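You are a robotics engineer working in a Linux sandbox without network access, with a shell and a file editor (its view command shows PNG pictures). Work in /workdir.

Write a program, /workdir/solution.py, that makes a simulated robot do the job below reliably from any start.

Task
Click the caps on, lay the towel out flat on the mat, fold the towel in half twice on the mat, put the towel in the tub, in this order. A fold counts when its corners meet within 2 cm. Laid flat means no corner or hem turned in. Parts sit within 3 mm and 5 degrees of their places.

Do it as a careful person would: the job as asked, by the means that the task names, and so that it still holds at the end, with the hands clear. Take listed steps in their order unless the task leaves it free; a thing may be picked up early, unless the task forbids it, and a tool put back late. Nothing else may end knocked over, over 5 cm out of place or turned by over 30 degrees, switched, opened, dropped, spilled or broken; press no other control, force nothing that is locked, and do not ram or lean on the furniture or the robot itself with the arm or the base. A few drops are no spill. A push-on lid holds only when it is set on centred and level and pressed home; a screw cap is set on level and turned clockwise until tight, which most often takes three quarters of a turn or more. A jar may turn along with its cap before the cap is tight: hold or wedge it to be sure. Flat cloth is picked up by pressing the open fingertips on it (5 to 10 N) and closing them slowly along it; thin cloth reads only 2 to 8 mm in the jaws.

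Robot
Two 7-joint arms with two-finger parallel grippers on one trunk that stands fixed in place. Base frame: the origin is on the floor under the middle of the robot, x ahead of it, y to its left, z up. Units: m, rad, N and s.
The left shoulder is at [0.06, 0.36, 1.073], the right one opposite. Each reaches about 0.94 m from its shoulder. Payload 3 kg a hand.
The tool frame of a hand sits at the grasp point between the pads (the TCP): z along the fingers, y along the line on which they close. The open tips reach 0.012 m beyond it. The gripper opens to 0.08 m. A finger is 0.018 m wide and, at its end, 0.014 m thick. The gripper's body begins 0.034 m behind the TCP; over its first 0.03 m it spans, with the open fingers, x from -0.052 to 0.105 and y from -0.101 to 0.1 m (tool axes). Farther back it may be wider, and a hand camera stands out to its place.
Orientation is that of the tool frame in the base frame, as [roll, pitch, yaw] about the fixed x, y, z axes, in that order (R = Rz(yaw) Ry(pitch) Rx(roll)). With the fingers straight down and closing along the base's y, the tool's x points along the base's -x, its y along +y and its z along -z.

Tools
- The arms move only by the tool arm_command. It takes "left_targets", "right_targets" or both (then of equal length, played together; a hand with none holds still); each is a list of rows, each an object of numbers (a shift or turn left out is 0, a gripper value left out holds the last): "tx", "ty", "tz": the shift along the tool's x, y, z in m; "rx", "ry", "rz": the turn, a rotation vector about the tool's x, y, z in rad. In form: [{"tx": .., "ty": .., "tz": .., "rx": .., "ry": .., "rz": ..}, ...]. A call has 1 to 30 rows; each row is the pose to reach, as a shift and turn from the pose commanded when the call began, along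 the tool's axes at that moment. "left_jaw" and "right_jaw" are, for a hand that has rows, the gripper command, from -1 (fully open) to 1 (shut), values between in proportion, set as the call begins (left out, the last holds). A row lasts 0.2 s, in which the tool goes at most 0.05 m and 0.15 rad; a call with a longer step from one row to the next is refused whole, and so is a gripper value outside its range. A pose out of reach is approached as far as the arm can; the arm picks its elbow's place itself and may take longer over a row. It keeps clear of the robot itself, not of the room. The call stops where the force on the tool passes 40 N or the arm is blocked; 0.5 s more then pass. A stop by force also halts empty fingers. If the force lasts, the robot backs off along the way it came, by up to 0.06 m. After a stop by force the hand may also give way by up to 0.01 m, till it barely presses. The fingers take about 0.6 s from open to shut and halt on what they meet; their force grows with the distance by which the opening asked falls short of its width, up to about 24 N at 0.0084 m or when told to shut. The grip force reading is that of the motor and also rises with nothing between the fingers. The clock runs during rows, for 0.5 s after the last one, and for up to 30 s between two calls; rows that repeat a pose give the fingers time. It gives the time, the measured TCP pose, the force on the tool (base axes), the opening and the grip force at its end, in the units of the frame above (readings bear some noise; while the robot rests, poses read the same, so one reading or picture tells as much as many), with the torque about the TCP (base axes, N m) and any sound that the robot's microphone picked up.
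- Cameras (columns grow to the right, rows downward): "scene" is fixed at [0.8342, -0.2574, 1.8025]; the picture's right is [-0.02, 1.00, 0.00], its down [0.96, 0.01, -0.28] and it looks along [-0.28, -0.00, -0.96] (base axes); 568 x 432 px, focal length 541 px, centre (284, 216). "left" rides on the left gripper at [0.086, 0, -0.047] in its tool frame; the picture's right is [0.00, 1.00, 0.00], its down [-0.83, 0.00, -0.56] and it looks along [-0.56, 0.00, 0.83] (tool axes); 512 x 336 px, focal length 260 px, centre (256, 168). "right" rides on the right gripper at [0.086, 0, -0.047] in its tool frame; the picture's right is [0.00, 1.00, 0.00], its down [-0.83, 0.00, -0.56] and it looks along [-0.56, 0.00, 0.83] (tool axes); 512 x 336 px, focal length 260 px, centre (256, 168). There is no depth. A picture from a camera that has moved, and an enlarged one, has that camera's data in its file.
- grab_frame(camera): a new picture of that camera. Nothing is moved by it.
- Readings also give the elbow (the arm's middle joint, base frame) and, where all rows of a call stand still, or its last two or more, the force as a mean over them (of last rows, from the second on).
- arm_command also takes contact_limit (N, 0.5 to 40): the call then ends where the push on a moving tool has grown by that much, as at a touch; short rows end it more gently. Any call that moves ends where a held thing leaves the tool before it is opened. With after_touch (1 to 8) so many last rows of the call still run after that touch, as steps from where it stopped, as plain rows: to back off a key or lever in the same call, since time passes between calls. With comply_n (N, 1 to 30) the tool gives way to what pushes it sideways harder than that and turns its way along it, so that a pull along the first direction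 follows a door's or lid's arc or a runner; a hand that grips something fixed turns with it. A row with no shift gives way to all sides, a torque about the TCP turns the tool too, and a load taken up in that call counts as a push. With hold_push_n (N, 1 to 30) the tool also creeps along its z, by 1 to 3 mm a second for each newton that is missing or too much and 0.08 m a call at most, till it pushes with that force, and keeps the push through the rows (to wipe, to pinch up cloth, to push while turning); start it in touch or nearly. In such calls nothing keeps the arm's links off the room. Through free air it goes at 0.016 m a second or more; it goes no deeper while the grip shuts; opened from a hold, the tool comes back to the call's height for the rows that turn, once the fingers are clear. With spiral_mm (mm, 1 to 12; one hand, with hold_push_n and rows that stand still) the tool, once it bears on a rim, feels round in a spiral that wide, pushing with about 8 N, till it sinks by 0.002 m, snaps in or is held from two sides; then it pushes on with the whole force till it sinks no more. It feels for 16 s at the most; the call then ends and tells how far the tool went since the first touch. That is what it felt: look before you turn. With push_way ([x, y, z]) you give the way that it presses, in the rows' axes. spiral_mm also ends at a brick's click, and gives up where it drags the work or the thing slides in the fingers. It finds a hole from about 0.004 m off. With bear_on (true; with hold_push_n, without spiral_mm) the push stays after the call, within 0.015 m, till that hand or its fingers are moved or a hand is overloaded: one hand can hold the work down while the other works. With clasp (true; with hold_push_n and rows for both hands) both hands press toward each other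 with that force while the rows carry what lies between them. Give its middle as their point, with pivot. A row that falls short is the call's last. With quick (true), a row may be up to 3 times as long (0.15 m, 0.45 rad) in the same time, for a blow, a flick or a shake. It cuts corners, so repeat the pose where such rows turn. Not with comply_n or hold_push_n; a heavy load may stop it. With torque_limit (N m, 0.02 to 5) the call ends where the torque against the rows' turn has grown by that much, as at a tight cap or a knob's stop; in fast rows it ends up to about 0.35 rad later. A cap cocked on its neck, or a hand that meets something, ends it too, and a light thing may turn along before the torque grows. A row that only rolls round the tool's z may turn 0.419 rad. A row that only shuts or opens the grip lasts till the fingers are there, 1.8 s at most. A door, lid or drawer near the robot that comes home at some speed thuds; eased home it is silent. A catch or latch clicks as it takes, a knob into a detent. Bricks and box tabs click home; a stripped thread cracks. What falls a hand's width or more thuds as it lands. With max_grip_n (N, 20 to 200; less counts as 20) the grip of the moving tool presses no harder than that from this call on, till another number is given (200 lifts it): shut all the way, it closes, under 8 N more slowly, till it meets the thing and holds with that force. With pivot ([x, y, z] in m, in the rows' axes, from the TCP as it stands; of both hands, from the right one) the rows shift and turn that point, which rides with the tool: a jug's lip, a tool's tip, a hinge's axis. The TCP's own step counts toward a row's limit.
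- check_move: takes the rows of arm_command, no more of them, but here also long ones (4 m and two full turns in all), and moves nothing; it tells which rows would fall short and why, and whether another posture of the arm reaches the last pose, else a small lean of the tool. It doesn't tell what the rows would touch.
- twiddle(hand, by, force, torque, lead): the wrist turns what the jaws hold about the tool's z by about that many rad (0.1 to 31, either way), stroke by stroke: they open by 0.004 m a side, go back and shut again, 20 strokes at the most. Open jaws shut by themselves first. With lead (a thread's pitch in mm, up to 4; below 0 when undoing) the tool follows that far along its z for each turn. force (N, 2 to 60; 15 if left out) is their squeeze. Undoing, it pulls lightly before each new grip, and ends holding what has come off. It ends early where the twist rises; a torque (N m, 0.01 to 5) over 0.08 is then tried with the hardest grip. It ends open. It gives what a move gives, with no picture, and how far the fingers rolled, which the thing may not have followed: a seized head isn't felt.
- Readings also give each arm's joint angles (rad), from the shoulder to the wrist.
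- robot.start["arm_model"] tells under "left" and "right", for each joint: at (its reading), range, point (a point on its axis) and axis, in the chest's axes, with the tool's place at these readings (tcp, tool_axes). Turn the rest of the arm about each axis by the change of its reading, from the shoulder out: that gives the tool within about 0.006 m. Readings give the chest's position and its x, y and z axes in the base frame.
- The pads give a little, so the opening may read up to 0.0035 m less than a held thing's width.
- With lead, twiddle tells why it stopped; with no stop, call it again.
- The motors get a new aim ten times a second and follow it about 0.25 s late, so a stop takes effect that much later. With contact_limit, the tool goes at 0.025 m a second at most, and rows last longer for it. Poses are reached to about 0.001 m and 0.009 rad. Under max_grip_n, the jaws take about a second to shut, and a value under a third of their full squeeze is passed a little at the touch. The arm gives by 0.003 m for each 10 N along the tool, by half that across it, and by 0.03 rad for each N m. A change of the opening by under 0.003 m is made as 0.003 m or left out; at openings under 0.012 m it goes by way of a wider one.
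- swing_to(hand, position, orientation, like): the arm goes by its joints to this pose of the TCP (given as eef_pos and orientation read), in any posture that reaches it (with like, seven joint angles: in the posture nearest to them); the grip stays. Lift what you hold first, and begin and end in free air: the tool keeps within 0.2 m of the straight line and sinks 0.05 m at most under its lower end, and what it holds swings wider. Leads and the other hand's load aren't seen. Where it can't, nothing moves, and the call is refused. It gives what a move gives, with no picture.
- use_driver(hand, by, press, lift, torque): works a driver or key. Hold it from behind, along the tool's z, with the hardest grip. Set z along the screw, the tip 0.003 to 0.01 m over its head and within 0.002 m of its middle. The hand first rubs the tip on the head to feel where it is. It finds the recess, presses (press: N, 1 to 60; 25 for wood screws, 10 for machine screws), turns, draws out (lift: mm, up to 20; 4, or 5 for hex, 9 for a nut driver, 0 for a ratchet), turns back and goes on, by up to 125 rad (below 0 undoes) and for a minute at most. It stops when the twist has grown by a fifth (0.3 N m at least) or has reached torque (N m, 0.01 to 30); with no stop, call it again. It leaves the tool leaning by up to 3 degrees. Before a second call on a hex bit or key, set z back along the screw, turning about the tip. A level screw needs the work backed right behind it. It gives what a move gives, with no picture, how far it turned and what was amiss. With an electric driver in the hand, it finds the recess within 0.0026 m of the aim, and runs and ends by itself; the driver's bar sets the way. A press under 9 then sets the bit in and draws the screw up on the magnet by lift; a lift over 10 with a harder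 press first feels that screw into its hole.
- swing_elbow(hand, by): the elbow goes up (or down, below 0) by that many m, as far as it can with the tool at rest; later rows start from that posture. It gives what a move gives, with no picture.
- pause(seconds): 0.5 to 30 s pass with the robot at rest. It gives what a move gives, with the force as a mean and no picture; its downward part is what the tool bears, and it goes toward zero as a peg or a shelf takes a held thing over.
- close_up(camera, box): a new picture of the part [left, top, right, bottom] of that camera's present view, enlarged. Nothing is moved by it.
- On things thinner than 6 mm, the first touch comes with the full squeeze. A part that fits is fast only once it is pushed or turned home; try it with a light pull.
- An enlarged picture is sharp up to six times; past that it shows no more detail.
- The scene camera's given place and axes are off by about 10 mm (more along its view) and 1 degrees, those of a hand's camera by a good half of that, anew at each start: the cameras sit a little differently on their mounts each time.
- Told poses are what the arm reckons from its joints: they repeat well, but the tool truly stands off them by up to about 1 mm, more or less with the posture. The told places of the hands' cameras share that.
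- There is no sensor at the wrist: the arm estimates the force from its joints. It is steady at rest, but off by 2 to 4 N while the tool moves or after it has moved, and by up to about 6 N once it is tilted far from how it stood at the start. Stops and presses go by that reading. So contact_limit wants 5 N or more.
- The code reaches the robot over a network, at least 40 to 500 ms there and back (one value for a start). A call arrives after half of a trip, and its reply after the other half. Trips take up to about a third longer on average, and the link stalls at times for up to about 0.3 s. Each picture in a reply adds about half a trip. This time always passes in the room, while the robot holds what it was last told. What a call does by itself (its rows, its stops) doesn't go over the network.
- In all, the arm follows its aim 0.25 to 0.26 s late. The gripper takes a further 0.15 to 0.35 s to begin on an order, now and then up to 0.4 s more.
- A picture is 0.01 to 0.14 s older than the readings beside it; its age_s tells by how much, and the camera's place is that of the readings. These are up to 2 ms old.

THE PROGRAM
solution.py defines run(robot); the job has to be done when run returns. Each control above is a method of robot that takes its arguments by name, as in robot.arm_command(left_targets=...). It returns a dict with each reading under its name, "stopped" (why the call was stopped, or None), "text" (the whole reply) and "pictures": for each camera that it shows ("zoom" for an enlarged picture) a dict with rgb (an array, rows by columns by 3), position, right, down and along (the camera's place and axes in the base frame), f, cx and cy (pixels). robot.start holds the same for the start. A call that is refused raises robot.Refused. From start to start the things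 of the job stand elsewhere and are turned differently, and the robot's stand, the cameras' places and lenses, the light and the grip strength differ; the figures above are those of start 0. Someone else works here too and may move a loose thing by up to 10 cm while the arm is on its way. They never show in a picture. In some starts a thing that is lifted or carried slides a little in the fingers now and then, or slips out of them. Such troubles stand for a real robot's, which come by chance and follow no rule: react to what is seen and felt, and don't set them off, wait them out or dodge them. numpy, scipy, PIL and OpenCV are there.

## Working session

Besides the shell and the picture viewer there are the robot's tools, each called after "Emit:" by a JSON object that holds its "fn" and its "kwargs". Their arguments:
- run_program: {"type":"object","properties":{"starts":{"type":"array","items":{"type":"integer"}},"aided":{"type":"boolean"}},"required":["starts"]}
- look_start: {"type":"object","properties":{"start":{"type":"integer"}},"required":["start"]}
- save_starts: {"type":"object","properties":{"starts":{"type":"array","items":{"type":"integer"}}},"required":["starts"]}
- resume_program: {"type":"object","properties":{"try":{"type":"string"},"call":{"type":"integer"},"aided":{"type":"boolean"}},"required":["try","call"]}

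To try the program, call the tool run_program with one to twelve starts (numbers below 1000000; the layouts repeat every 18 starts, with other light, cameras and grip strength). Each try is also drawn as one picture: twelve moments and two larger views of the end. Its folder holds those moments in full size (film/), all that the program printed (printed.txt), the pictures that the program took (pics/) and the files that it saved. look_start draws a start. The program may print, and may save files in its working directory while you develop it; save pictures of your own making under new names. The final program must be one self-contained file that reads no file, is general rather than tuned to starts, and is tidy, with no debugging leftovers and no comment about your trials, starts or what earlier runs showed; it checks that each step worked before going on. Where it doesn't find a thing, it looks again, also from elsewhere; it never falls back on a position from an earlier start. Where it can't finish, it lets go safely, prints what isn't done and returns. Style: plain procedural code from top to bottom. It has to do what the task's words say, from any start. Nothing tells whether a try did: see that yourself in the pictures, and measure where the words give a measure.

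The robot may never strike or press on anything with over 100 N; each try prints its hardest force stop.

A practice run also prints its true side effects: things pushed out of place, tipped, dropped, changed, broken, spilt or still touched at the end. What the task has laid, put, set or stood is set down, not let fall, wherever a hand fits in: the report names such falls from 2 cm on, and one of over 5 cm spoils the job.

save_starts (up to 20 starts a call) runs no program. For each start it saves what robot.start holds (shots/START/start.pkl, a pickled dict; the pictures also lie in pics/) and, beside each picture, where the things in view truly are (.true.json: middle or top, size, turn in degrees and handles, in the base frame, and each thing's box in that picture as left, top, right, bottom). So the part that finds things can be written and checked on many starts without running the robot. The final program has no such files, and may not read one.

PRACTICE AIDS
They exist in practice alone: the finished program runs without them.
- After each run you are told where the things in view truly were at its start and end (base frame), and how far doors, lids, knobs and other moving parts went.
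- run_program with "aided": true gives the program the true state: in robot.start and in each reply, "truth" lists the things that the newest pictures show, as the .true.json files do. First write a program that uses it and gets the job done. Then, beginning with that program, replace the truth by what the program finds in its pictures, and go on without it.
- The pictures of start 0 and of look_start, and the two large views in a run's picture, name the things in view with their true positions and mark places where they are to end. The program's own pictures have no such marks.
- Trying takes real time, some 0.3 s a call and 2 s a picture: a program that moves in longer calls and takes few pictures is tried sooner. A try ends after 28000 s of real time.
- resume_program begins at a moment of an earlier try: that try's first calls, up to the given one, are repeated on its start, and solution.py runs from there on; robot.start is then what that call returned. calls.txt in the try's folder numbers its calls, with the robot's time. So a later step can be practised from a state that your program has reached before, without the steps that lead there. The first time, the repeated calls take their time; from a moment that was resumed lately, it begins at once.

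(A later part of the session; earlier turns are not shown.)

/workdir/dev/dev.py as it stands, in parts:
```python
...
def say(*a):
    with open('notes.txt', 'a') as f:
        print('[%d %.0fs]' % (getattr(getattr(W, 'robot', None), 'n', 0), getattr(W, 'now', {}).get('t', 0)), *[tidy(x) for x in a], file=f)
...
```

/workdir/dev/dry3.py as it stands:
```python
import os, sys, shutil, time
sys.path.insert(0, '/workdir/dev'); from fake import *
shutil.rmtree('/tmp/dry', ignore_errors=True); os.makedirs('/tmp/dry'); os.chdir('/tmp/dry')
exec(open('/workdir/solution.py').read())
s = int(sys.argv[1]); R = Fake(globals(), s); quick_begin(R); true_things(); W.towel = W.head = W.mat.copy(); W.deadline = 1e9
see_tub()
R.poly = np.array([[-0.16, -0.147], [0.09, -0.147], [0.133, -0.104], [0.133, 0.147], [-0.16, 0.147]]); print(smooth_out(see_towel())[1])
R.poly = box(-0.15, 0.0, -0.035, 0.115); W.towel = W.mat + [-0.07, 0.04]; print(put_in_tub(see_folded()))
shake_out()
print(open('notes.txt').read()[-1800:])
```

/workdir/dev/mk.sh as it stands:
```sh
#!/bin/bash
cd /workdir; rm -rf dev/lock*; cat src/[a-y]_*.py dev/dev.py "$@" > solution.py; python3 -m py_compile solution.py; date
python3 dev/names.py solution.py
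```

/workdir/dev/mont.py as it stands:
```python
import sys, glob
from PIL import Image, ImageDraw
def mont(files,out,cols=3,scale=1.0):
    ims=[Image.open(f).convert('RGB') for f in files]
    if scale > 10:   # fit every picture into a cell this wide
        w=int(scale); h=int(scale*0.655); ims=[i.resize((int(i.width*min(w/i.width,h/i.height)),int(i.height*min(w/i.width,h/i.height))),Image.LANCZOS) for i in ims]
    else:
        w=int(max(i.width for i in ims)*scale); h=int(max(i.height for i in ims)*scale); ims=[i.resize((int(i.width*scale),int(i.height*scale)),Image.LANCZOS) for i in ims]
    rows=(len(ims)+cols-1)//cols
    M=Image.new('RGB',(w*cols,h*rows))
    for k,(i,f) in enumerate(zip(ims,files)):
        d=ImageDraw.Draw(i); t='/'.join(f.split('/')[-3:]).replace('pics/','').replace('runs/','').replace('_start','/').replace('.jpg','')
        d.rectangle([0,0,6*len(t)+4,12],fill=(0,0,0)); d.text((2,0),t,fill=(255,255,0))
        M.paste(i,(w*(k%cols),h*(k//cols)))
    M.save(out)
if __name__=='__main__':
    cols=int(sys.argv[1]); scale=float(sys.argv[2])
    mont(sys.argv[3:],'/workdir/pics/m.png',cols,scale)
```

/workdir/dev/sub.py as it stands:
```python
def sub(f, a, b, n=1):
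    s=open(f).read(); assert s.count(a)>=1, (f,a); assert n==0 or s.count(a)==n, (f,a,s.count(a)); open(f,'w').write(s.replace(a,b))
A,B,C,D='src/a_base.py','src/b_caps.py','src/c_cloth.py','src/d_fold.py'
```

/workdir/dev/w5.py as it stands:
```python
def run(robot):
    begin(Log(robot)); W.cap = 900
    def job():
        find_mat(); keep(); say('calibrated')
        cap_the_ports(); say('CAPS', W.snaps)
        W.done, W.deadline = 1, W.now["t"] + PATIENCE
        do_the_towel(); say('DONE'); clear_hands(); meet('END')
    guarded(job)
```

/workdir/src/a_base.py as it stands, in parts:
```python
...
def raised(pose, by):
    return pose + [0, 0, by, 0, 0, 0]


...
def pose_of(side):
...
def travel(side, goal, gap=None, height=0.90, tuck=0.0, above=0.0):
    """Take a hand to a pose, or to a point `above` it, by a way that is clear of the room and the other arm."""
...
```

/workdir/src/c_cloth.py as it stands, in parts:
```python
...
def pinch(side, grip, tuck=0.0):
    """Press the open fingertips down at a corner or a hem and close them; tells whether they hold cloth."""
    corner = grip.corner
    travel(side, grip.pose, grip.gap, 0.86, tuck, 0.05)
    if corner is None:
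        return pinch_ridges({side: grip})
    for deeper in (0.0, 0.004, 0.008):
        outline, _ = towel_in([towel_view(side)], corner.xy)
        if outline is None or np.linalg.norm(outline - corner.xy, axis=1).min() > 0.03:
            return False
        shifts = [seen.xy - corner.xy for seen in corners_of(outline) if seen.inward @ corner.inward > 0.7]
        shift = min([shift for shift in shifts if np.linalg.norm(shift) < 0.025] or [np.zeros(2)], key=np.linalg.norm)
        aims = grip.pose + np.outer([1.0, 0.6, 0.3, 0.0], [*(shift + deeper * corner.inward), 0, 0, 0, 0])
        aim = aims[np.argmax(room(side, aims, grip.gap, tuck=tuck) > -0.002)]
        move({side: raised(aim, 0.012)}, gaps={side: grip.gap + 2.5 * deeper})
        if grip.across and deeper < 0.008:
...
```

```bash
cd /workdir && sed -n 1,50p runs/095_start2/notes.txt | cut -c1-210; python3 dev/mont.py 4 480 runs/095_start2/s0*.jpg runs/095_start2/s1[0-6]*.jpg
```

```text
[2 4s] tub [-0.101  0.321] 0.001667 ([-0.1    0.326])
[9 12s] SEEN 0.271 [198. 177. 126. 152.] [ 0. 11. 42.  0.] bow 26.1 off 516
[16 27s] pinch X [0. 1.] 0 lean0.0 l z0.7 F0.1 gap2.3 
[19 38s] did one
[22 41s] tail 0.3721 0.6716 0.3439 2
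[22 41s] pair (0,1) None
[22 41s] pair (9,1) ((1.369,1.238),0,<x=(-0.12,0.11) y=0.07 lean=0 turned=F back=0 length=0.235 slack=0>)
[30 59s] pinch X [ 1. -3.] 0 lean0.0 r z1.2 F1.4 gap1.7 
[33 65s] hang 0.409
[37 74s] did tips
[41 80s] tail 0.3883 0.02171 0.4642 1
[46 90s] stroke r y0.2 l0.0 g0 s65 F[-3. -1.  4.]
[47 91s] did bared
[48 91s] ODD  ['right hand out of reach, approached as far as the arm can: row 1 (row 1: the arm would m
[51 96s] tail 0.386 0.3358 0.3929 1
[51 96s] pair (1,10) ((1.285,0.002436),0,<x=(0.165,-0.155) y=0.033 lean=0 turned=T back=1 length=0.265 slack=0.01>)
[59 109s] pinch X [ 3. -2.] 0 lean0.0 r z3.8 F2.7 gap2.1 
[64 118s] hang 0.274
[68 129s] did hem
[77 143s] SEEN 0.746 [264. 242. 218. 299.] [ 0. 20.  0.  0.] bow 17.3 off 175
[77 143s] pair (10,8) ((-0.5912,3.776),0,<x=(-0.19,0.13) y=0.033 lean=0 turned=T back=1 length=0.265 slack=0.01>)
[85 160s] pinch X [2. 1.] 0 lean0.2 l z3.0 F-0.3 gap1.9 
[86 161s] tight way -0.02156
[86 161s] REFUSED 0
[86 161s] REFUSED 0.04
[86 161s] REFUSED 0.08
[87 161s] ODD  ['right hand out of reach, approached as far as the arm can: row 21 (row 21: the arm would
[88 166s] ODD  ['right hand out of reach, approached as far as the arm can: row 1 (row 1: the arm would m
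[90 167s] ODD  ['right hand out of reach, approached as far as the arm can: row 1 (row 1: the arm would m
[91 168s] ODD  ['right hand out of reach, approached as far as the arm can: row 2 (row 2: the arm would m
[92 170s] ODD  ['right hand out of reach, approached as far as the arm can: row 2 (row 2: the arm would m
[93 171s] ODD  ['right hand out of reach, approached as far as the arm can: row 2 (row 2: the arm would m
[94 172s] ODD  ['right hand out of reach, approached as far as the arm can: row 2 (row 2: the arm would m
[96 176s] pinch X [ 5. -1.] 0 lean0.2 r z161.2 F2.1 gap0.0 
[97 176s] ODD  ['right hand out of reach, approached as far as the arm can: row 1 (row 1: the arm would m
[99 178s] ODD  ['right hand out of reach, approached as far as the arm can: row 1 (row 1: the arm would m
[100 179s] ODD  ['right hand out of reach, approached as far as the arm can: row 2 (row 2: the arm would m
[101 180s] ODD  ['right hand out of reach, approached as far as the arm can: row 1 (row 1: the arm would m
[102 181s] ODD  ['right hand out of reach, approached as far as the arm can: row 2 (row 2: the arm would m
[103 182s] ODD  ['right hand out of reach, approached as far as the arm can: row 1 (row 1: the arm would m
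[105 187s] pinch X [ 7. -2.] 4 lean0.2 r z161.2 F2.6 gap0.0 
[106 187s] ODD  ['right hand out of reach, approached as far as the arm can: row 1 (row 1: the arm would m
[108 189s] ODD  ['right hand out of reach, approached as far as the arm can: row 1 (row 1: the arm would m
[109 190s] ODD  ['right hand out of reach, approached as far as the arm can: row 2 (row 2: the arm would m
[110 191s] ODD  ['right hand out of reach, approached as far as the arm can: row 2 (row 2: the arm would m
[111 192s] ODD  ['right hand out of reach, approached as far as the arm can: row 2 (row 2: the arm would m
[112 194s] ODD  ['right hand out of reach, approached as far as the arm can: row 2 (row 2: the arm would m
[114 195s] ODD  ["right hand out of reach, approached as far as the arm can: row 3 (row 3: the arm would m
[114 199s] pinch X [ 5. -1.] 8 lean0.2 r z159.0 F2.6 gap0.0 
[115 199s] ODD  ['right hand out of reach, approached as far as the arm can: row 1 (row 1: the arm would m
```

View /workdir/pics/m.png

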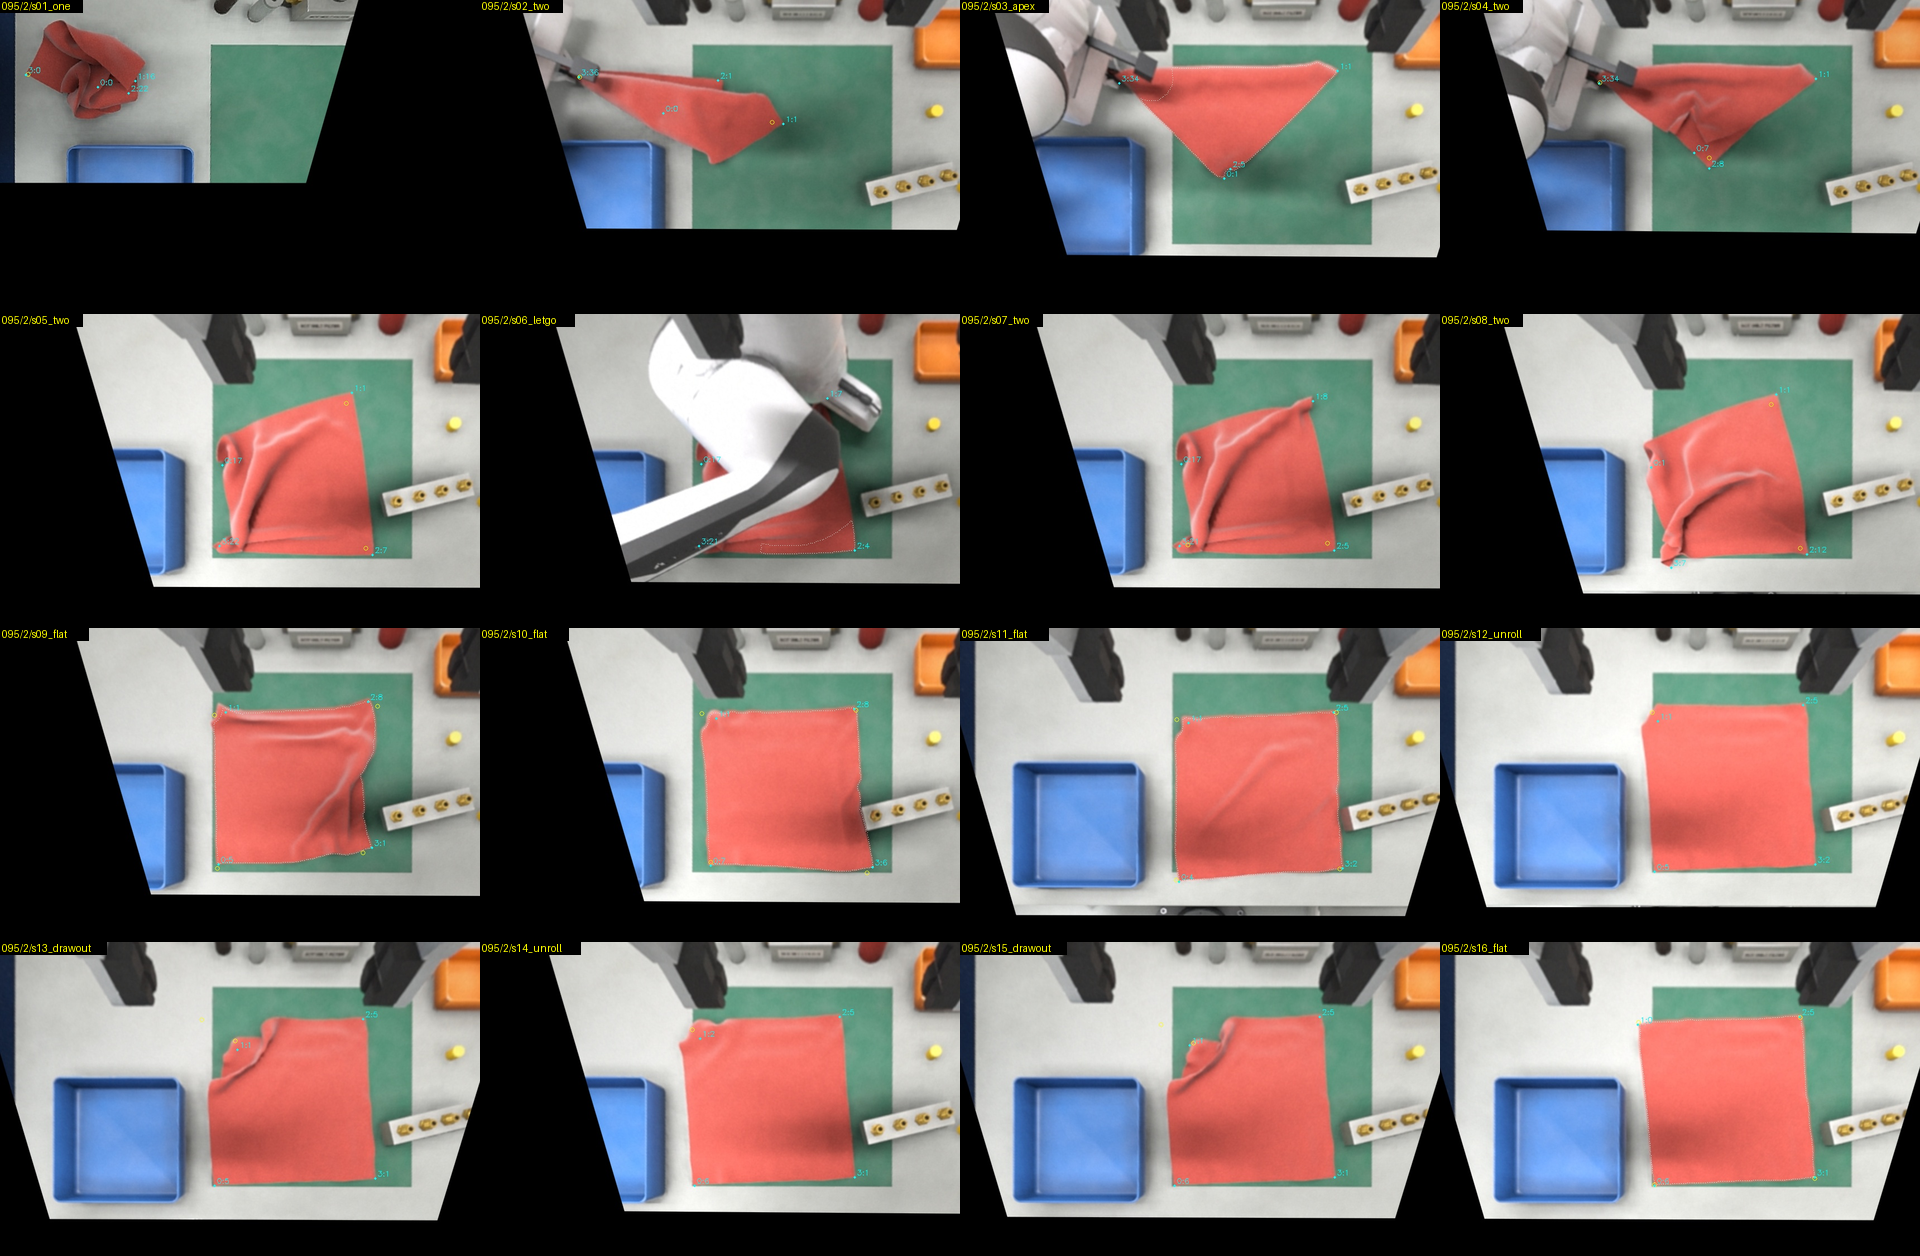

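```bash
cd /workdir && cat > /tmp/e3.py <<'EOF'
exec(open('dev/sub.py').read())
sub(C, '''    travel(side, grip.pose, grip.gap, 0.86, tuck, 0.05)
    if corner is None:''', '''    travel(side, grip.pose, grip.gap, 0.86, tuck, 0.05)
    if np.linalg.norm(pose_of(side)[:3] - raised(grip.pose, 0.05)[:3]) > 0.02:      # the other arm is in the way
        say('NOT THERE')
        return False
    if corner is None:''')
s = open('dev/w5.py').read().replace('W.cap = 900', 'W.cap = 980'); open('dev/w5.py', 'w').write(s)
EOF
python3 /tmp/e3.py && bash dev/mk.sh dev/zm.py dev/w5.py && timeout 100 python3 dev/dry3.py 5 | tail -12 | cut -c1-160
```

```text
undefined: set()
[90 134s] stroke r y1.8 l0.6 g0 s35 F[0. 0. 0.]
[101 148s] true mended None
[101 148s] SEEN 0.996 [292. 291. 290. 291.] [ 0.  0.  0. 30.] bow 20.9 off 159
[111 161s] tub [-0.1    0.326] -0.0008614 ()
[111 161s] NO ROOM -0.01622
[125 181s] scooped l z5.5 F0.0 gap3.5 
[125 181s] scooped r z5.5 F0.0 gap3.5 
[125 181s] scooped unseen
[126 185s] hung unseen
[127 188s] laid unseen
[148 218s] pinch R [0. 1.] 0 lean0.0 l z2.0 F0.0 gap3.5 

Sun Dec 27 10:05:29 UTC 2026
```

Emit:
{"fn": "run_program", "kwargs": {"starts": [129,133,135,141,130,132,142,128,126,136,139,143], "aided": true}}

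```text
start 129: the program ran to its end; ended at 815 s after 385 calls; force stops 8, the hardest at 40 N; side effects: none; picture: runs/096_start129/film.png
truly, at the start (base frame, m): glue manifold middle [0.585, -0.419, 0.763], turned -89.0 degrees; yellow port cap middle [0.634, -0.374, 0.749], turned -160.0 degrees; yellow port cap middle [0.489, -0.379, 0.749], turned -36.0 degrees; yellow port cap middle [0.386, -0.386, 0.749], turned 22.0 degrees; yellow port cap middle [0.47, -0.432, 0.749], turned -61.0 degrees; towel middle [0.68, 0.172, 0.756], its own corners [[0.658, 0.177, 0.741], [0.61, 0.128, 0.755], [0.646, 0.152, 0.773], [0.749, 0.232, 0.741]], 28% lying open; mat top [0.54, -0.155, 0.741], turned -90.0 degrees; tub top [0.44, 0.17, 0.744], turned -90.0 degrees; tub middle [0.44, 0.17, 0.765], turned -90.0 degrees; test record slip middle [0.375, 0.44, 0.881], its own corners [[0.325, 0.474, 0.88], [0.325, 0.406, 0.881], [0.425, 0.406, 0.88], [0.425, 0.474, 0.88]], 100% lying open
truly, at the end (base frame, m): glue manifold middle [0.585, -0.419, 0.763], turned -89.0 degrees; yellow port cap middle [0.585, -0.4, 0.784], turned 135.0 degrees; yellow port cap middle [0.585, -0.476, 0.784], turned -109.0 degrees; yellow port cap middle [0.585, -0.438, 0.784], turned -36.0 degrees; yellow port cap middle [0.584, -0.362, 0.784], turned -104.0 degrees; towel middle [0.442, 0.168, 0.748], its own corners [[0.387, 0.096, 0.759], [0.369, 0.1, 0.745], [0.367, 0.094, 0.745], [0.383, 0.091, 0.747]], 27% lying open; mat top [0.54, -0.155, 0.741], turned -90.0 degrees; tub top [0.44, 0.17, 0.744], turned -90.0 degrees; test record slip middle [0.375, 0.44, 0.881], its own corners [[0.325, 0.474, 0.88], [0.325, 0.406, 0.881], [0.425, 0.406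, 0.88], [0.425, 0.474, 0.88]], 100% lying open; scrap tray middle [0.72, -0.425, 0.755], turned -90.0 degrees; tub middle [0.44, 0.17, 0.765], turned -90.0 degrees; filter bell middle [0.785, -0.295, 0.777], turned -90.0 degrees

start 133: the program ran to its end; ended at 982 s after 505 calls; force stops 2, the hardest at 40 N; side effects: none; picture: runs/096_start133/film.png
truly, at the start (base frame, m): glue manifold middle [0.682, -0.487, 0.763], turned -94.0 degrees; yellow port cap middle [0.472, -0.45, 0.749], turned -31.0 degrees; yellow port cap middle [0.55, -0.441, 0.749], turned -150.0 degrees; yellow port cap middle [0.617, -0.435, 0.749], turned -75.0 degrees; yellow port cap middle [0.523, -0.486, 0.749], turned 136.0 degrees; towel middle [0.793, 0.158, 0.756], its own corners [[0.77, 0.153, 0.741], [0.761, 0.08, 0.744], [0.744, 0.13, 0.766], [0.835, 0.248, 0.741]], 26% lying open; mat top [0.64, -0.205, 0.741], turned -90.0 degrees; tub top [0.54, 0.12, 0.744], turned -90.0 degrees; tub middle [0.54, 0.12, 0.765], turned -90.0 degrees; test record slip middle [0.475, 0.39, 0.881], its own corners [[0.425, 0.424, 0.88], [0.425, 0.356, 0.881], [0.525, 0.356, 0.88], [0.525, 0.424, 0.88]], 100% lying open; rubber stamp middle [0.59, 0.405, 0.918], turned -90.0 degrees; test record slip middle [0.479, 0.462, 0.881], its own corners [[0.429, 0.496, 0.88], [0.429, 0.428, 0.88], [0.529, 0.428, 0.88], [0.529, 0.496, 0.88]], 100% lying open; scrap tray middle [0.82, -0.475, 0.755], turned -90.0 degrees
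truly, at the end (base frame, m): glue manifold middle [0.684, -0.487, 0.763], turned -94.0 degrees; yellow port cap middle [0.683, -0.506, 0.784], turned -96.0 degrees; yellow port cap middle [0.68, -0.544, 0.784], turned 139.0 degrees; yellow port cap middle [0.689, -0.43, 0.784], turned 10.0 degrees; yellow port cap middle [0.686, -0.468, 0.784], turned 164.0 degrees; towel middle [0.688, -0.004, 0.755], its own corners [[0.666, -0.012, 0.741], [0.755, 0.107, 0.746], [0.677, 0.022, 0.744], [0.585, -0.153, 0.742]], 46% lying open; mat top [0.64, -0.205, 0.741], turned -90.0 degrees; tub top [0.54, 0.12, 0.744], turned -90.0 degrees; test record slip middle [0.475, 0.39, 0.881], its own corners [[0.425, 0.424, 0.88], [0.425, 0.356, 0.881], [0.525, 0.356, 0.88], [0.525, 0.424, 0.88]], 100% lying open; test record slip middle [0.479, 0.462, 0.881], its own corners [[0.429, 0.496, 0.88], [0.429, 0.428, 0.88], [0.529, 0.428, 0.88], [0.529, 0.496, 0.88]], 100% lying open; rubber stamp middle [0.59, 0.405, 0.918], turned -90.0 degrees; new screen middle [0.875, -0.105, 0.765], turned -90.0 degrees; burnt screen middle [0.89, -0.045, 0.765], turned -90.0 degrees; tub middle [0.54, 0.12, 0.765], turned -90.0 degrees; glue filter base middle [0.895, -0.22, 0.803], turned -90.0 degrees; screen retainer middle [0.92, 0.015, 0.745], turned -90.0 degrees

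start 135: the program ran to its end; ended at 57 s after 56 calls; force stops 0; side effects: gm cap3 is still touched; picture: runs/096_start135/film.png
truly, at the start (base frame, m): glue manifold middle [0.58, -0.519, 0.763], turned -151.0 degrees; yellow port cap middle [0.47, -0.557, 0.749], turned -110.0 degrees; yellow port cap middle [0.372, -0.393, 0.749], turned 66.0 degrees; yellow port cap middle [0.572, -0.432, 0.749], turned -64.0 degrees; yellow port cap middle [0.418, -0.428, 0.749], turned 24.0 degrees; towel middle [0.69, 0.085, 0.755], its own corners [[0.668, 0.085, 0.741], [0.657, 0.012, 0.749], [0.654, 0.031, 0.752], [0.738, 0.179, 0.741]], 27% lying open; mat top [0.59, -0.205, 0.741], turned -90.0 degrees; tub top [0.49, 0.12, 0.744], turned -90.0 degrees; burnt screen middle [0.84, -0.045, 0.765], turned -90.0 degrees; new screen middle [0.825, -0.105, 0.765], turned -90.0 degrees; screen retainer middle [0.87, 0.015, 0.745], turned -90.0 degrees; tub middle [0.49, 0.12, 0.765], turned -90.0 degrees; glue filter base middle [0.845, -0.22, 0.803], turned -90.0 degrees
truly, at the end (base frame, m): glue manifold middle [0.58, -0.519, 0.763], turned -151.0 degrees; yellow port cap middle [0.47, -0.557, 0.749], turned -110.0 degrees; yellow port cap middle [0.572, -0.432, 0.749], turned -64.0 degrees; yellow port cap middle [0.471, -0.423, 0.85], turned -24.0 degrees; towel middle [0.69, 0.085, 0.755], its own corners [[0.668, 0.085, 0.741], [0.657, 0.012, 0.749], [0.654, 0.031, 0.752], [0.738, 0.179, 0.741]], 27% lying open; mat top [0.59, -0.205, 0.741], turned -90.0 degrees; tub top [0.49, 0.12, 0.744], turned -90.0 degrees; test record slip middle [0.425, 0.39, 0.881], its own corners [[0.375, 0.424, 0.88], [0.375, 0.356, 0.881],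 [0.475, 0.356, 0.88], [0.475, 0.424, 0.88]], 100% lying open; scrap tray middle [0.77, -0.475, 0.755], turned -90.0 degrees; filter bell middle [0.835, -0.345, 0.777], turned -90.0 degrees; black thumb nut middle [0.865, -0.41, 0.749], turned -90.0 degrees; tub middle [0.49, 0.12, 0.765], turned -90.0 degrees; glue filter base middle [0.845, -0.22, 0.803], turned -90.0 degrees

start 141: the program ran to its end; ended at 810 s after 468 calls; force stops 14, the hardest at 40 N; side effects: none; picture: runs/096_start141/film.png
truly, at the start (base frame, m): glue manifold middle [0.549, -0.657, 0.763], turned 98.0 degrees; yellow port cap middle [0.64, -0.639, 0.749], turned -30.0 degrees; yellow port cap middle [0.411, -0.626, 0.749], turned -138.0 degrees; yellow port cap middle [0.359, -0.708, 0.749], turned -63.0 degrees; yellow port cap middle [0.471, -0.627, 0.749], turned 5.0 degrees; towel middle [0.711, -0.031, 0.755], its own corners [[0.69, -0.037, 0.741], [0.692, -0.111, 0.743], [0.672, -0.082, 0.761], [0.751, 0.063, 0.741]], 28% lying open; mat top [0.54, -0.355, 0.741], turned -90.0 degrees; tub top [0.44, -0.03, 0.744], turned -90.0 degrees; tub middle [0.44, -0.03, 0.765], turned -90.0 degrees; burnt screen middle [0.79, -0.195, 0.765], turned -90.0 degrees; new screen middle [0.775, -0.255, 0.765], turned -90.0 degrees; screen retainer middle [0.82, -0.135, 0.745], turned -90.0 degrees
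truly, at the end (base frame, m): glue manifold middle [0.551, -0.652, 0.763], turned 101.0 degrees; yellow port cap middle [0.547, -0.634, 0.784], turned -100.0 degrees; yellow port cap middle [0.554, -0.671, 0.784], turned 152.0 degrees; yellow port cap middle [0.54, -0.596, 0.784], turned -20.0 degrees; yellow port cap middle [0.561, -0.708, 0.784], turned -112.0 degrees; towel middle [0.449, -0.027, 0.748], its own corners [[0.383, -0.103, 0.746], [0.381, -0.096, 0.746], [0.392, -0.104, 0.756], [0.388, -0.106, 0.752]], 26% lying open; mat top [0.54, -0.355, 0.741], turned -90.0 degrees; tub top [0.44, -0.03, 0.744], turned -90.0 degrees; scrap tray middle [0.72, -0.625, 0.755], turned -90.0 degrees; tub middle [0.44, -0.03, 0.765], turned -90.0 degrees; filter bell middle [0.785, -0.495, 0.777], turned -90.0 degrees

start 130: the program ran to its end; ended at 981 s after 497 calls; force stops 9, the hardest at 40 N; side effects: none; picture: runs/096_start130/film.png
truly, at the start (base frame, m): glue manifold middle [0.511, -0.686, 0.763], turned -92.0 degrees; yellow port cap middle [0.326, -0.628, 0.749], turned 34.0 degrees; yellow port cap middle [0.4, -0.68, 0.749], turned -173.0 degrees; yellow port cap middle [0.38, -0.747, 0.749], turned 62.0 degrees; yellow port cap middle [0.321, -0.747, 0.749], turned 97.0 degrees; towel middle [0.605, -0.123, 0.755], its own corners [[0.588, -0.118, 0.741], [0.568, -0.193, 0.743], [0.555, -0.166, 0.759], [0.669, -0.017, 0.741]], 28% lying open; mat top [0.49, -0.405, 0.741], turned -90.0 degrees; tub top [0.39, -0.08, 0.744], turned -90.0 degrees; rubber stamp middle [0.44, 0.205, 0.918], turned -90.0 degrees; tub middle [0.39, -0.08, 0.765], turned -90.0 degrees; test record slip middle [0.325, 0.19, 0.881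], its own corners [[0.275, 0.224, 0.88], [0.275, 0.156, 0.881], [0.375, 0.156, 0.88], [0.375, 0.224, 0.88]], 100% lying open; screen retainer middle [0.77, -0.185, 0.745], turned -90.0 degrees; burnt screen middle [0.74, -0.245, 0.765], turned -90.0 degrees; test record slip middle [0.329, 0.262, 0.881], its own corners [[0.279, 0.296, 0.88], [0.279, 0.228, 0.88], [0.379, 0.228, 0.88], [0.379, 0.296, 0.88]], 100% lying open; new screen middle [0.725, -0.305, 0.765], turned -90.0 degrees; scrap tray middle [0.67, -0.675, 0.755], turned -90.0 degrees
truly, at the end (base frame, m): glue manifold middle [0.512, -0.688, 0.763], turned -92.0 degrees; yellow port cap middle [0.511, -0.707, 0.784], turned -23.0 degrees; yellow port cap middle [0.51, -0.745, 0.784], turned 117.0 degrees; yellow port cap middle [0.514, -0.631, 0.784], turned -169.0 degrees; yellow port cap middle [0.513, -0.669, 0.784], turned 101.0 degrees; towel middle [0.47, -0.404, 0.743], its own corners [[0.592, -0.565, 0.749], [0.307, -0.514, 0.742], [0.344, -0.251, 0.747], [0.634, -0.273, 0.75]], 95% lying open; mat top [0.49, -0.405, 0.741], turned -90.0 degrees; new screen middle [0.725, -0.305, 0.765], turned -90.0 degrees; burnt screen middle [0.74, -0.245, 0.765], turned -90.0 degrees; glue filter base middle [0.745, -0.42, 0.803], turned -90.0 degrees; screen retainer middle [0.77, -0.185, 0.745], turned -90.0 degrees; filter bell middle [0.735, -0.545, 0.777], turned -90.0 degrees; tub middle [0.39, -0.08, 0.765], turned -90.0 degrees; leaflet middle [0.929, -0.405, 0.873], turned -90.0 degrees; black thumb nut middle [0.765, -0.61, 0.749], turned -90.0 degrees; scrap tray middle [0.67, -0.675, 0.755], turned -90.0 degrees

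start 132: the program ran to its end; ended at 981 s after 594 calls; force stops 13, the hardest at 40 N; side effects: none; picture: runs/096_start132/film.png
truly, at the start (base frame, m): glue manifold middle [0.509, -0.645, 0.763], turned -156.0 degrees; yellow port cap middle [0.399, -0.645, 0.749], turned 127.0 degrees; yellow port cap middle [0.591, -0.726, 0.749], turned -78.0 degrees; yellow port cap middle [0.302, -0.748, 0.749], turned 177.0 degrees; yellow port cap middle [0.512, -0.739, 0.749], turned -138.0 degrees; towel middle [0.624, -0.042, 0.755], its own corners [[0.601, -0.036, 0.741], [0.562, -0.103, 0.748], [0.595, -0.05, 0.765], [0.691, 0.048, 0.741]], 28% lying open; mat top [0.49, -0.405, 0.741], turned -90.0 degrees; tub top [0.39, -0.08, 0.744], turned -90.0 degrees; tub middle [0.39, -0.08, 0.765], turned -90.0 degrees; rubber stamp middle [0.44, 0.205, 0.918], turned -90.0 degrees; test record slip middle [0.325, 0.19, 0.881], its own corners [[0.275, 0.224, 0.88], [0.275, 0.156, 0.881], [0.375, 0.156, 0.88], [0.375, 0.224, 0.88]], 100% lying open; filter bell middle [0.735, -0.545, 0.777], turned -90.0 degrees; test record slip middle [0.329, 0.262, 0.881], its own corners [[0.279, 0.296, 0.88], [0.279, 0.228, 0.88], [0.379, 0.228, 0.88], [0.379, 0.296, 0.88]], 100% lying open; scrap tray middle [0.67, -0.675, 0.755], turned -90.0 degrees; glue filter base middle [0.745, -0.42, 0.803], turned -90.0 degrees; ink pad middle [0.435, 0.305, 0.886], turned -88.0 degrees
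truly, at the end (base frame, m): glue manifold middle [0.51, -0.646, 0.763], turned -156.0 degrees; yellow port cap middle [0.458, -0.669, 0.784], turned -174.0 degrees; yellow port cap middle [0.527, -0.638, 0.784], turned -15.0 degrees; yellow port cap middle [0.493, -0.654, 0.784], turned -109.0 degrees; yellow port cap middle [0.562, -0.622, 0.784], turned -20.0 degrees; towel middle [0.515, -0.384, 0.745], its own corners [[0.639, -0.534, 0.742], [0.357, -0.495, 0.756], [0.411, -0.217, 0.744], [0.545, -0.322, 0.744]], 85% lying open; mat top [0.49, -0.405, 0.741], turned -90.0 degrees; new screen middle [0.725, -0.305, 0.765], turned -90.0 degrees; burnt screen middle [0.74, -0.245, 0.765], turned -90.0 degrees; screen retainer middle [0.77, -0.185, 0.745], turned -90.0 degrees; glue filter base middle [0.745, -0.42, 0.803], turned -90.0 degrees; filter bell middle [0.735, -0.545, 0.777], turned -90.0 degrees; tub middle [0.39, -0.08, 0.765], turned -90.0 degrees; leaflet middle [0.929, -0.405, 0.873], turned -90.0 degrees; scrap tray middle [0.67, -0.675, 0.755], turned -90.0 degrees; black thumb nut middle [0.765, -0.61, 0.749], turned -90.0 degrees

start 142: the program ran to its end; ended at 819 s after 453 calls; force stops 3, the hardest at 40 N; side effects: none; picture: runs/096_start142/film.png
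truly, at the start (base frame, m): glue manifold middle [0.429, -0.456, 0.763], turned -176.0 degrees; yellow port cap middle [0.534, -0.395, 0.749], turned -23.0 degrees; yellow port cap middle [0.469, -0.39, 0.749], turned -3.0 degrees; yellow port cap middle [0.588, -0.443, 0.749], turned 110.0 degrees; yellow port cap middle [0.405, -0.378, 0.749], turned 126.0 degrees; towel middle [0.669, 0.133, 0.755], its own corners [[0.649, 0.132, 0.741], [0.621, 0.073, 0.772], [0.629, 0.066, 0.761], [0.703, 0.238, 0.741]], 28% lying open; mat top [0.54, -0.155, 0.741], turned -90.0 degrees; tub top [0.44, 0.17, 0.744], turned -90.0 degrees; tub middle [0.44, 0.17, 0.765], turned -90.0 degrees; scrap tray middle [0.72, -0.425, 0.755], turned -90.0 degrees
truly, at the end (base frame, m): glue manifold middle [0.43, -0.456, 0.763], turned -176.0 degrees; yellow port cap middle [0.373, -0.46, 0.784], turned 24.0 degrees; yellow port cap middle [0.449, -0.455, 0.784], turned -17.0 degrees; yellow port cap middle [0.411, -0.457, 0.784], turned 147.0 degrees; yellow port cap middle [0.487, -0.452, 0.784], turned 97.0 degrees; towel middle [0.44, 0.167, 0.748], its own corners [[0.382, 0.094, 0.758], [0.38, 0.089, 0.747], [0.366, 0.093, 0.746], [0.366, 0.103, 0.745]], 27% lying open; mat top [0.54, -0.155, 0.741], turned -90.0 degrees; tub top [0.44, 0.17, 0.744], turned -90.0 degrees; scrap tray middle [0.72, -0.425, 0.755], turned -90.0 degrees; tub middle [0.44, 0.17, 0.765], turned -90.0 degrees; filter bell middle [0.785, -0.295, 0.777], turned -90.0 degrees

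start 128: the program ran to its end; ended at 981 s after 468 calls; force stops 0; side effects: none; picture: runs/096_start128/film.png
truly, at the start (base frame, m): glue manifold middle [0.472, -0.353, 0.764], turned -76.0 degrees; yellow port cap middle [0.345, -0.493, 0.749], turned -166.0 degrees; yellow port cap middle [0.463, -0.461, 0.749], turned 159.0 degrees; yellow port cap middle [0.516, -0.494, 0.749], turned -116.0 degrees; yellow port cap middle [0.598, -0.404, 0.749], turned 155.0 degrees; towel middle [0.661, 0.234, 0.758], its own corners [[0.644, 0.229, 0.741], [0.655, 0.162, 0.757], [0.633, 0.174, 0.763], [0.666, 0.358, 0.741]], 26% lying open; mat top [0.54, -0.155, 0.741], turned -90.0 degrees; tub top [0.44, 0.17, 0.744], turned -90.0 degrees; new screen middle [0.775, -0.055, 0.765], turned -90.0 degrees; burnt screen middle [0.79, 0.005, 0.765], turned -90.0 degrees; screen retainer middle [0.82, 0.065, 0.745], turned -90.0 degrees; glue filter base middle [0.795, -0.17, 0.803], turned -90.0 degrees; tub middle [0.44, 0.17, 0.765], turned -90.0 degrees; filter bell middle [0.785, -0.295, 0.777], turned -90.0 degrees; scrap tray middle [0.72, -0.425, 0.755], turned -90.0 degrees; leaflet middle [0.979, -0.155, 0.873], turned -90.0 degrees
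truly, at the end (base frame, m): glue manifold middle [0.476, -0.298, 0.764], turned -91.0 degrees; yellow port cap middle [0.476, -0.317, 0.785], turned -180.0 degrees; yellow port cap middle [0.477, -0.241, 0.785], turned -134.0 degrees; yellow port cap middle [0.476, -0.279, 0.785], turned -75.0 degrees; yellow port cap middle [0.475, -0.355, 0.785], turned 118.0 degrees; towel middle [0.611, 0.056, 0.753], its own corners [[0.604, 0.061, 0.744], [0.556, -0.084, 0.742], [0.542, -0.013, 0.743], [0.686, 0.174, 0.741]], 35% lying open; mat top [0.54, -0.155, 0.741], turned -90.0 degrees; tub top [0.44, 0.17, 0.744], turned -90.0 degrees; screen retainer middle [0.82, 0.065, 0.745], turned -90.0 degrees; burnt screen middle [0.79, 0.005, 0.765], turned -90.0 degrees; tub middle [0.44, 0.17, 0.765], turned -90.0 degrees; new screen middle [0.775, -0.055, 0.765], turned -90.0 degrees; glue filter base middle [0.795, -0.17, 0.803], turned -90.0 degrees; filter bell middle [0.785, -0.295, 0.777], turned -90.0 degrees

start 126: the program ran to its end; ended at 575 s after 326 calls; force stops 3, the hardest at 40 N; side effects: none; picture: runs/096_start126/film.png
truly, at the start (base frame, m): glue manifold middle [0.608, -0.524, 0.763], turned 174.0 degrees; yellow port cap middle [0.719, -0.497, 0.749], turned -79.0 degrees; yellow port cap middle [0.585, -0.6, 0.749], turned -129.0 degrees; yellow port cap middle [0.468, -0.465, 0.749], turned 120.0 degrees; yellow port cap middle [0.453, -0.558, 0.749], turned -37.0 degrees; towel middle [0.77, 0.027, 0.756], its own corners [[0.745, 0.028, 0.741], [0.714, -0.04, 0.756], [0.729, 0.003, 0.777], [0.832, 0.138, 0.741]], 28% lying open; mat top [0.64, -0.255, 0.741], turned -90.0 degrees; tub top [0.54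, 0.07, 0.744], turned -90.0 degrees; tub middle [0.54, 0.07, 0.765], turned -90.0 degrees
truly, at the end (base frame, m): glue manifold middle [0.609, -0.524, 0.763], turned 174.0 degrees; yellow port cap middle [0.628, -0.526, 0.784], turned -77.0 degrees; yellow port cap middle [0.552, -0.518, 0.784], turned -46.0 degrees; yellow port cap middle [0.666, -0.531, 0.784], turned 121.0 degrees; yellow port cap middle [0.59, -0.522, 0.784], turned 54.0 degrees; towel middle [0.544, 0.071, 0.748], its own corners [[0.474, 0.008, 0.753], [0.48, -0.009, 0.748], [0.479, -0.006, 0.746], [0.477, -0.001, 0.745]], 27% lying open; mat top [0.64, -0.255, 0.741], turned -90.0 degrees; tub top [0.54, 0.07, 0.744], turned -90.0 degrees; tub middle [0.54, 0.07, 0.765], turned -90.0 degrees

start 136: the program ran to its end; ended at 588 s after 300 calls; force stops 1, the hardest at 40 N; side effects: none; picture: runs/096_start136/film.png
truly, at the start (base frame, m): glue manifold middle [0.615, -0.501, 0.764], turned -143.0 degrees; yellow port cap middle [0.693, -0.644, 0.749], turned -116.0 degrees; yellow port cap middle [0.513, -0.521, 0.749], turned -1.0 degrees; yellow port cap middle [0.472, -0.533, 0.749], turned -5.0 degrees; yellow port cap middle [0.595, -0.611, 0.749], turned 43.0 degrees; towel middle [0.743, -0.022, 0.755], its own corners [[0.722, -0.019, 0.741], [0.71, -0.094, 0.744], [0.711, -0.079, 0.749], [0.802, 0.087, 0.741]], 29% lying open; mat top [0.64, -0.305, 0.741], turned -90.0 degrees; tub top [0.54, 0.02, 0.744], turned -90.0 degrees; tub middle [0.54, 0.02, 0.765], turned -90.0 degrees; test record slip middle [0.475, 0.29, 0.881], its own corners [[0.425, 0.324, 0.88], [0.425, 0.256, 0.881], [0.525, 0.256, 0.88], [0.525, 0.324, 0.88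]], 100% lying open; rubber stamp middle [0.59, 0.305, 0.918], turned -90.0 degrees; test record slip middle [0.479, 0.362, 0.881], its own corners [[0.429, 0.396, 0.88], [0.429, 0.328, 0.88], [0.529, 0.328, 0.88], [0.529, 0.396, 0.88]], 100% lying open
truly, at the end (base frame, m): glue manifold middle [0.616, -0.502, 0.764], turned -143.0 degrees; yellow port cap middle [0.631, -0.491, 0.785], turned -24.0 degrees; yellow port cap middle [0.601, -0.514, 0.784], turned 6.0 degrees; yellow port cap middle [0.571, -0.537, 0.784], turned -8.0 degrees; yellow port cap middle [0.662, -0.468, 0.785], turned 165.0 degrees; towel middle [0.546, 0.017, 0.748], its own corners [[0.486, -0.056, 0.755], [0.486, -0.06, 0.749], [0.476, -0.058, 0.747], [0.473, -0.049, 0.745]], 27% lying open; mat top [0.64, -0.305, 0.741], turned -90.0 degrees; tub top [0.54, 0.02, 0.744], turned -90.0 degrees; test record slip middle [0.475, 0.29, 0.881], its own corners [[0.425, 0.324, 0.88], [0.425, 0.256, 0.881], [0.525, 0.256, 0.88], [0.525, 0.324, 0.88]], 100% lying open; test record slip middle [0.479, 0.362, 0.881], its own corners [[0.429, 0.396, 0.88], [0.429, 0.328, 0.88], [0.529, 0.328, 0.88], [0.529, 0.396, 0.88]], 100% lying open; rubber stamp middle [0.59, 0.305, 0.918], turned -90.0 degrees; test record slip middle [0.475, 0.434, 0.881], its own corners [[0.425, 0.468, 0.88], [0.425, 0.4, 0.88], [0.525, 0.4, 0.88], [0.525, 0.468, 0.88]], 100% lying open; tub middle [0.54, 0.02, 0.765], turned -90.0 degrees

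start 139: the program ran to its end; ended at 535 s after 317 calls; force stops 3, the hardest at 40 N; side effects: none; picture: runs/096_start139/film.png
truly, at the start (base frame, m): glue manifold middle [0.59, -0.35, 0.764], turned -138.0 degrees; yellow port cap middle [0.32, -0.457, 0.749], turned -133.0 degrees; yellow port cap middle [0.409, -0.379, 0.749], turned -95.0 degrees; yellow port cap middle [0.572, -0.497, 0.749], turned -169.0 degrees; yellow port cap middle [0.487, -0.389, 0.749], turned -4.0 degrees; towel middle [0.668, 0.179, 0.756], its own corners [[0.645, 0.176, 0.741], [0.628, 0.117, 0.767], [0.646, 0.11, 0.758], [0.714, 0.3, 0.741]], 31% lying open; mat top [0.54, -0.155, 0.741], turned -90.0 degrees; tub top [0.44, 0.17, 0.744], turned -90.0 degrees; tub middle [0.44, 0.17, 0.765], turned -90.0 degrees; test record slip middle [0.375, 0.44, 0.881], its own corners [[0.325, 0.474, 0.88], [0.325, 0.406, 0.881], [0.425, 0.406, 0.88], [0.425, 0.474, 0.88]], 100% lying open; burnt screen middle [0.79, 0.005, 0.765], turned -90.0 degrees; new screen middle [0.775, -0.055, 0.765], turned -90.0 degrees; screen retainer middle [0.82, 0.065, 0.745], turned -90.0 degrees; scrap tray middle [0.72, -0.425, 0.755], turned -90.0 degrees
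truly, at the end (base frame, m): glue manifold middle [0.59, -0.346, 0.764], turned -138.0 degrees; yellow port cap middle [0.605, -0.334, 0.785], turned -177.0 degrees; yellow port cap middle [0.548, -0.385, 0.784], turned -88.0 degrees; yellow port cap middle [0.633, -0.309, 0.785], turned -61.0 degrees; yellow port cap middle [0.576, -0.359, 0.784], turned 39.0 degrees; towel middle [0.447, 0.17, 0.748], its own corners [[0.388, 0.092, 0.752], [0.385, 0.092, 0.751], [0.385, 0.096, 0.749], [0.381, 0.1, 0.745]], 26% lying open; mat top [0.54, -0.155, 0.741], turned -90.0 degrees; tub top [0.44, 0.17, 0.744], turned -90.0 degrees; test record slip middle [0.375, 0.44, 0.881], its own corners [[0.325, 0.474, 0.88], [0.325, 0.406, 0.881], [0.425, 0.406, 0.88], [0.425, 0.474, 0.88]], 100% lying open; scrap tray middle [0.72, -0.425, 0.755], turned -90.0 degrees; tub middle [0.44, 0.17, 0.765], turned -90.0 degrees; filter bell middle [0.785, -0.295, 0.777], turned -90.0 degrees

start 143: the program ran to its end; ended at 601 s after 320 calls; force stops 4, the hardest at 40 N; side effects: none; picture: runs/096_start143/film.png
truly, at the start (base frame, m): glue manifold middle [0.686, -0.446, 0.763], turned -135.0 degrees; yellow port cap middle [0.533, -0.4, 0.749], turned 4.0 degrees; yellow port cap middle [0.456, -0.408, 0.749], turned 148.0 degrees; yellow port cap middle [0.572, -0.359, 0.749], turned -165.0 degrees; yellow port cap middle [0.524, -0.5, 0.749], turned 76.0 degrees; towel middle [0.749, 0.189, 0.756], its own corners [[0.728, 0.185, 0.741], [0.739, 0.105, 0.758], [0.706, 0.155, 0.765], [0.796, 0.308, 0.741]], 28% lying open; mat top [0.64, -0.155, 0.741], turned -90.0 degrees; tub top [0.54, 0.17, 0.744], turned -90.0 degrees; tub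 middle [0.54, 0.17, 0.765], turned -90.0 degrees; scrap tray middle [0.82, -0.425, 0.755], turned -90.0 degrees; filter bell middle [0.885, -0.295, 0.777], turned -90.0 degrees; test record slip middle [0.475, 0.44, 0.881], its own corners [[0.425, 0.474, 0.88], [0.425, 0.406, 0.881], [0.525, 0.406, 0.88], [0.525, 0.474, 0.88]], 100% lying open; black thumb nut middle [0.915, -0.36, 0.749], turned -90.0 degrees; new screen middle [0.875, -0.055, 0.765], turned -90.0 degrees; burnt screen middle [0.89, 0.005, 0.765], turned -90.0 degrees; rubber stamp middle [0.59, 0.455, 0.918], turned -90.0 degrees
truly, at the end (base frame, m): glue manifold middle [0.691, -0.447, 0.763], turned -135.0 degrees; yellow port cap middle [0.651, -0.487, 0.784], turned -89.0 degrees; yellow port cap middle [0.704, -0.433, 0.784], turned 162.0 degrees; yellow port cap middle [0.677, -0.46, 0.784], turned -116.0 degrees; yellow port cap middle [0.731, -0.406, 0.784], turned 59.0 degrees; towel middle [0.546, 0.167, 0.748], its own corners [[0.482, 0.095, 0.753], [0.48, 0.092, 0.747], [0.48, 0.094, 0.745], [0.476, 0.101, 0.745]], 27% lying open; mat top [0.64, -0.155, 0.741], turned -90.0 degrees; tub top [0.54, 0.17, 0.744], turned -90.0 degrees; test record slip middle [0.475, 0.44, 0.881], its own corners [[0.425, 0.474, 0.88], [0.425, 0.406, 0.881], [0.525, 0.406, 0.88], [0.525, 0.474, 0.88]], 100% lying open; test record slip middle [0.479, 0.512, 0.881], its own corners [[0.429, 0.546, 0.88], [0.429, 0.478, 0.88], [0.529, 0.478, 0.88], [0.529, 0.546, 0.88]], 100% lying open; rubber stamp middle [0.59, 0.455, 0.918], turned -90.0 degrees; test record slip middle [0.475, 0.584, 0.881], its own corners [[0.425, 0.618, 0.88], [0.425, 0.55, 0.88], [0.525, 0.55, 0.88], [0.525, 0.618, 0.88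]], 100% lying open; ink pad middle [0.585, 0.555, 0.886], turned -88.0 degrees; blue rag middle [0.529, 0.757, 0.881], its own corners [[0.391, 0.874, 0.881], [0.408, 0.636, 0.881], [0.65, 0.648, 0.881], [0.635, 0.885, 0.882]], 100% lying open; tub middle [0.54, 0.17, 0.765], turned -90.0 degrees
```

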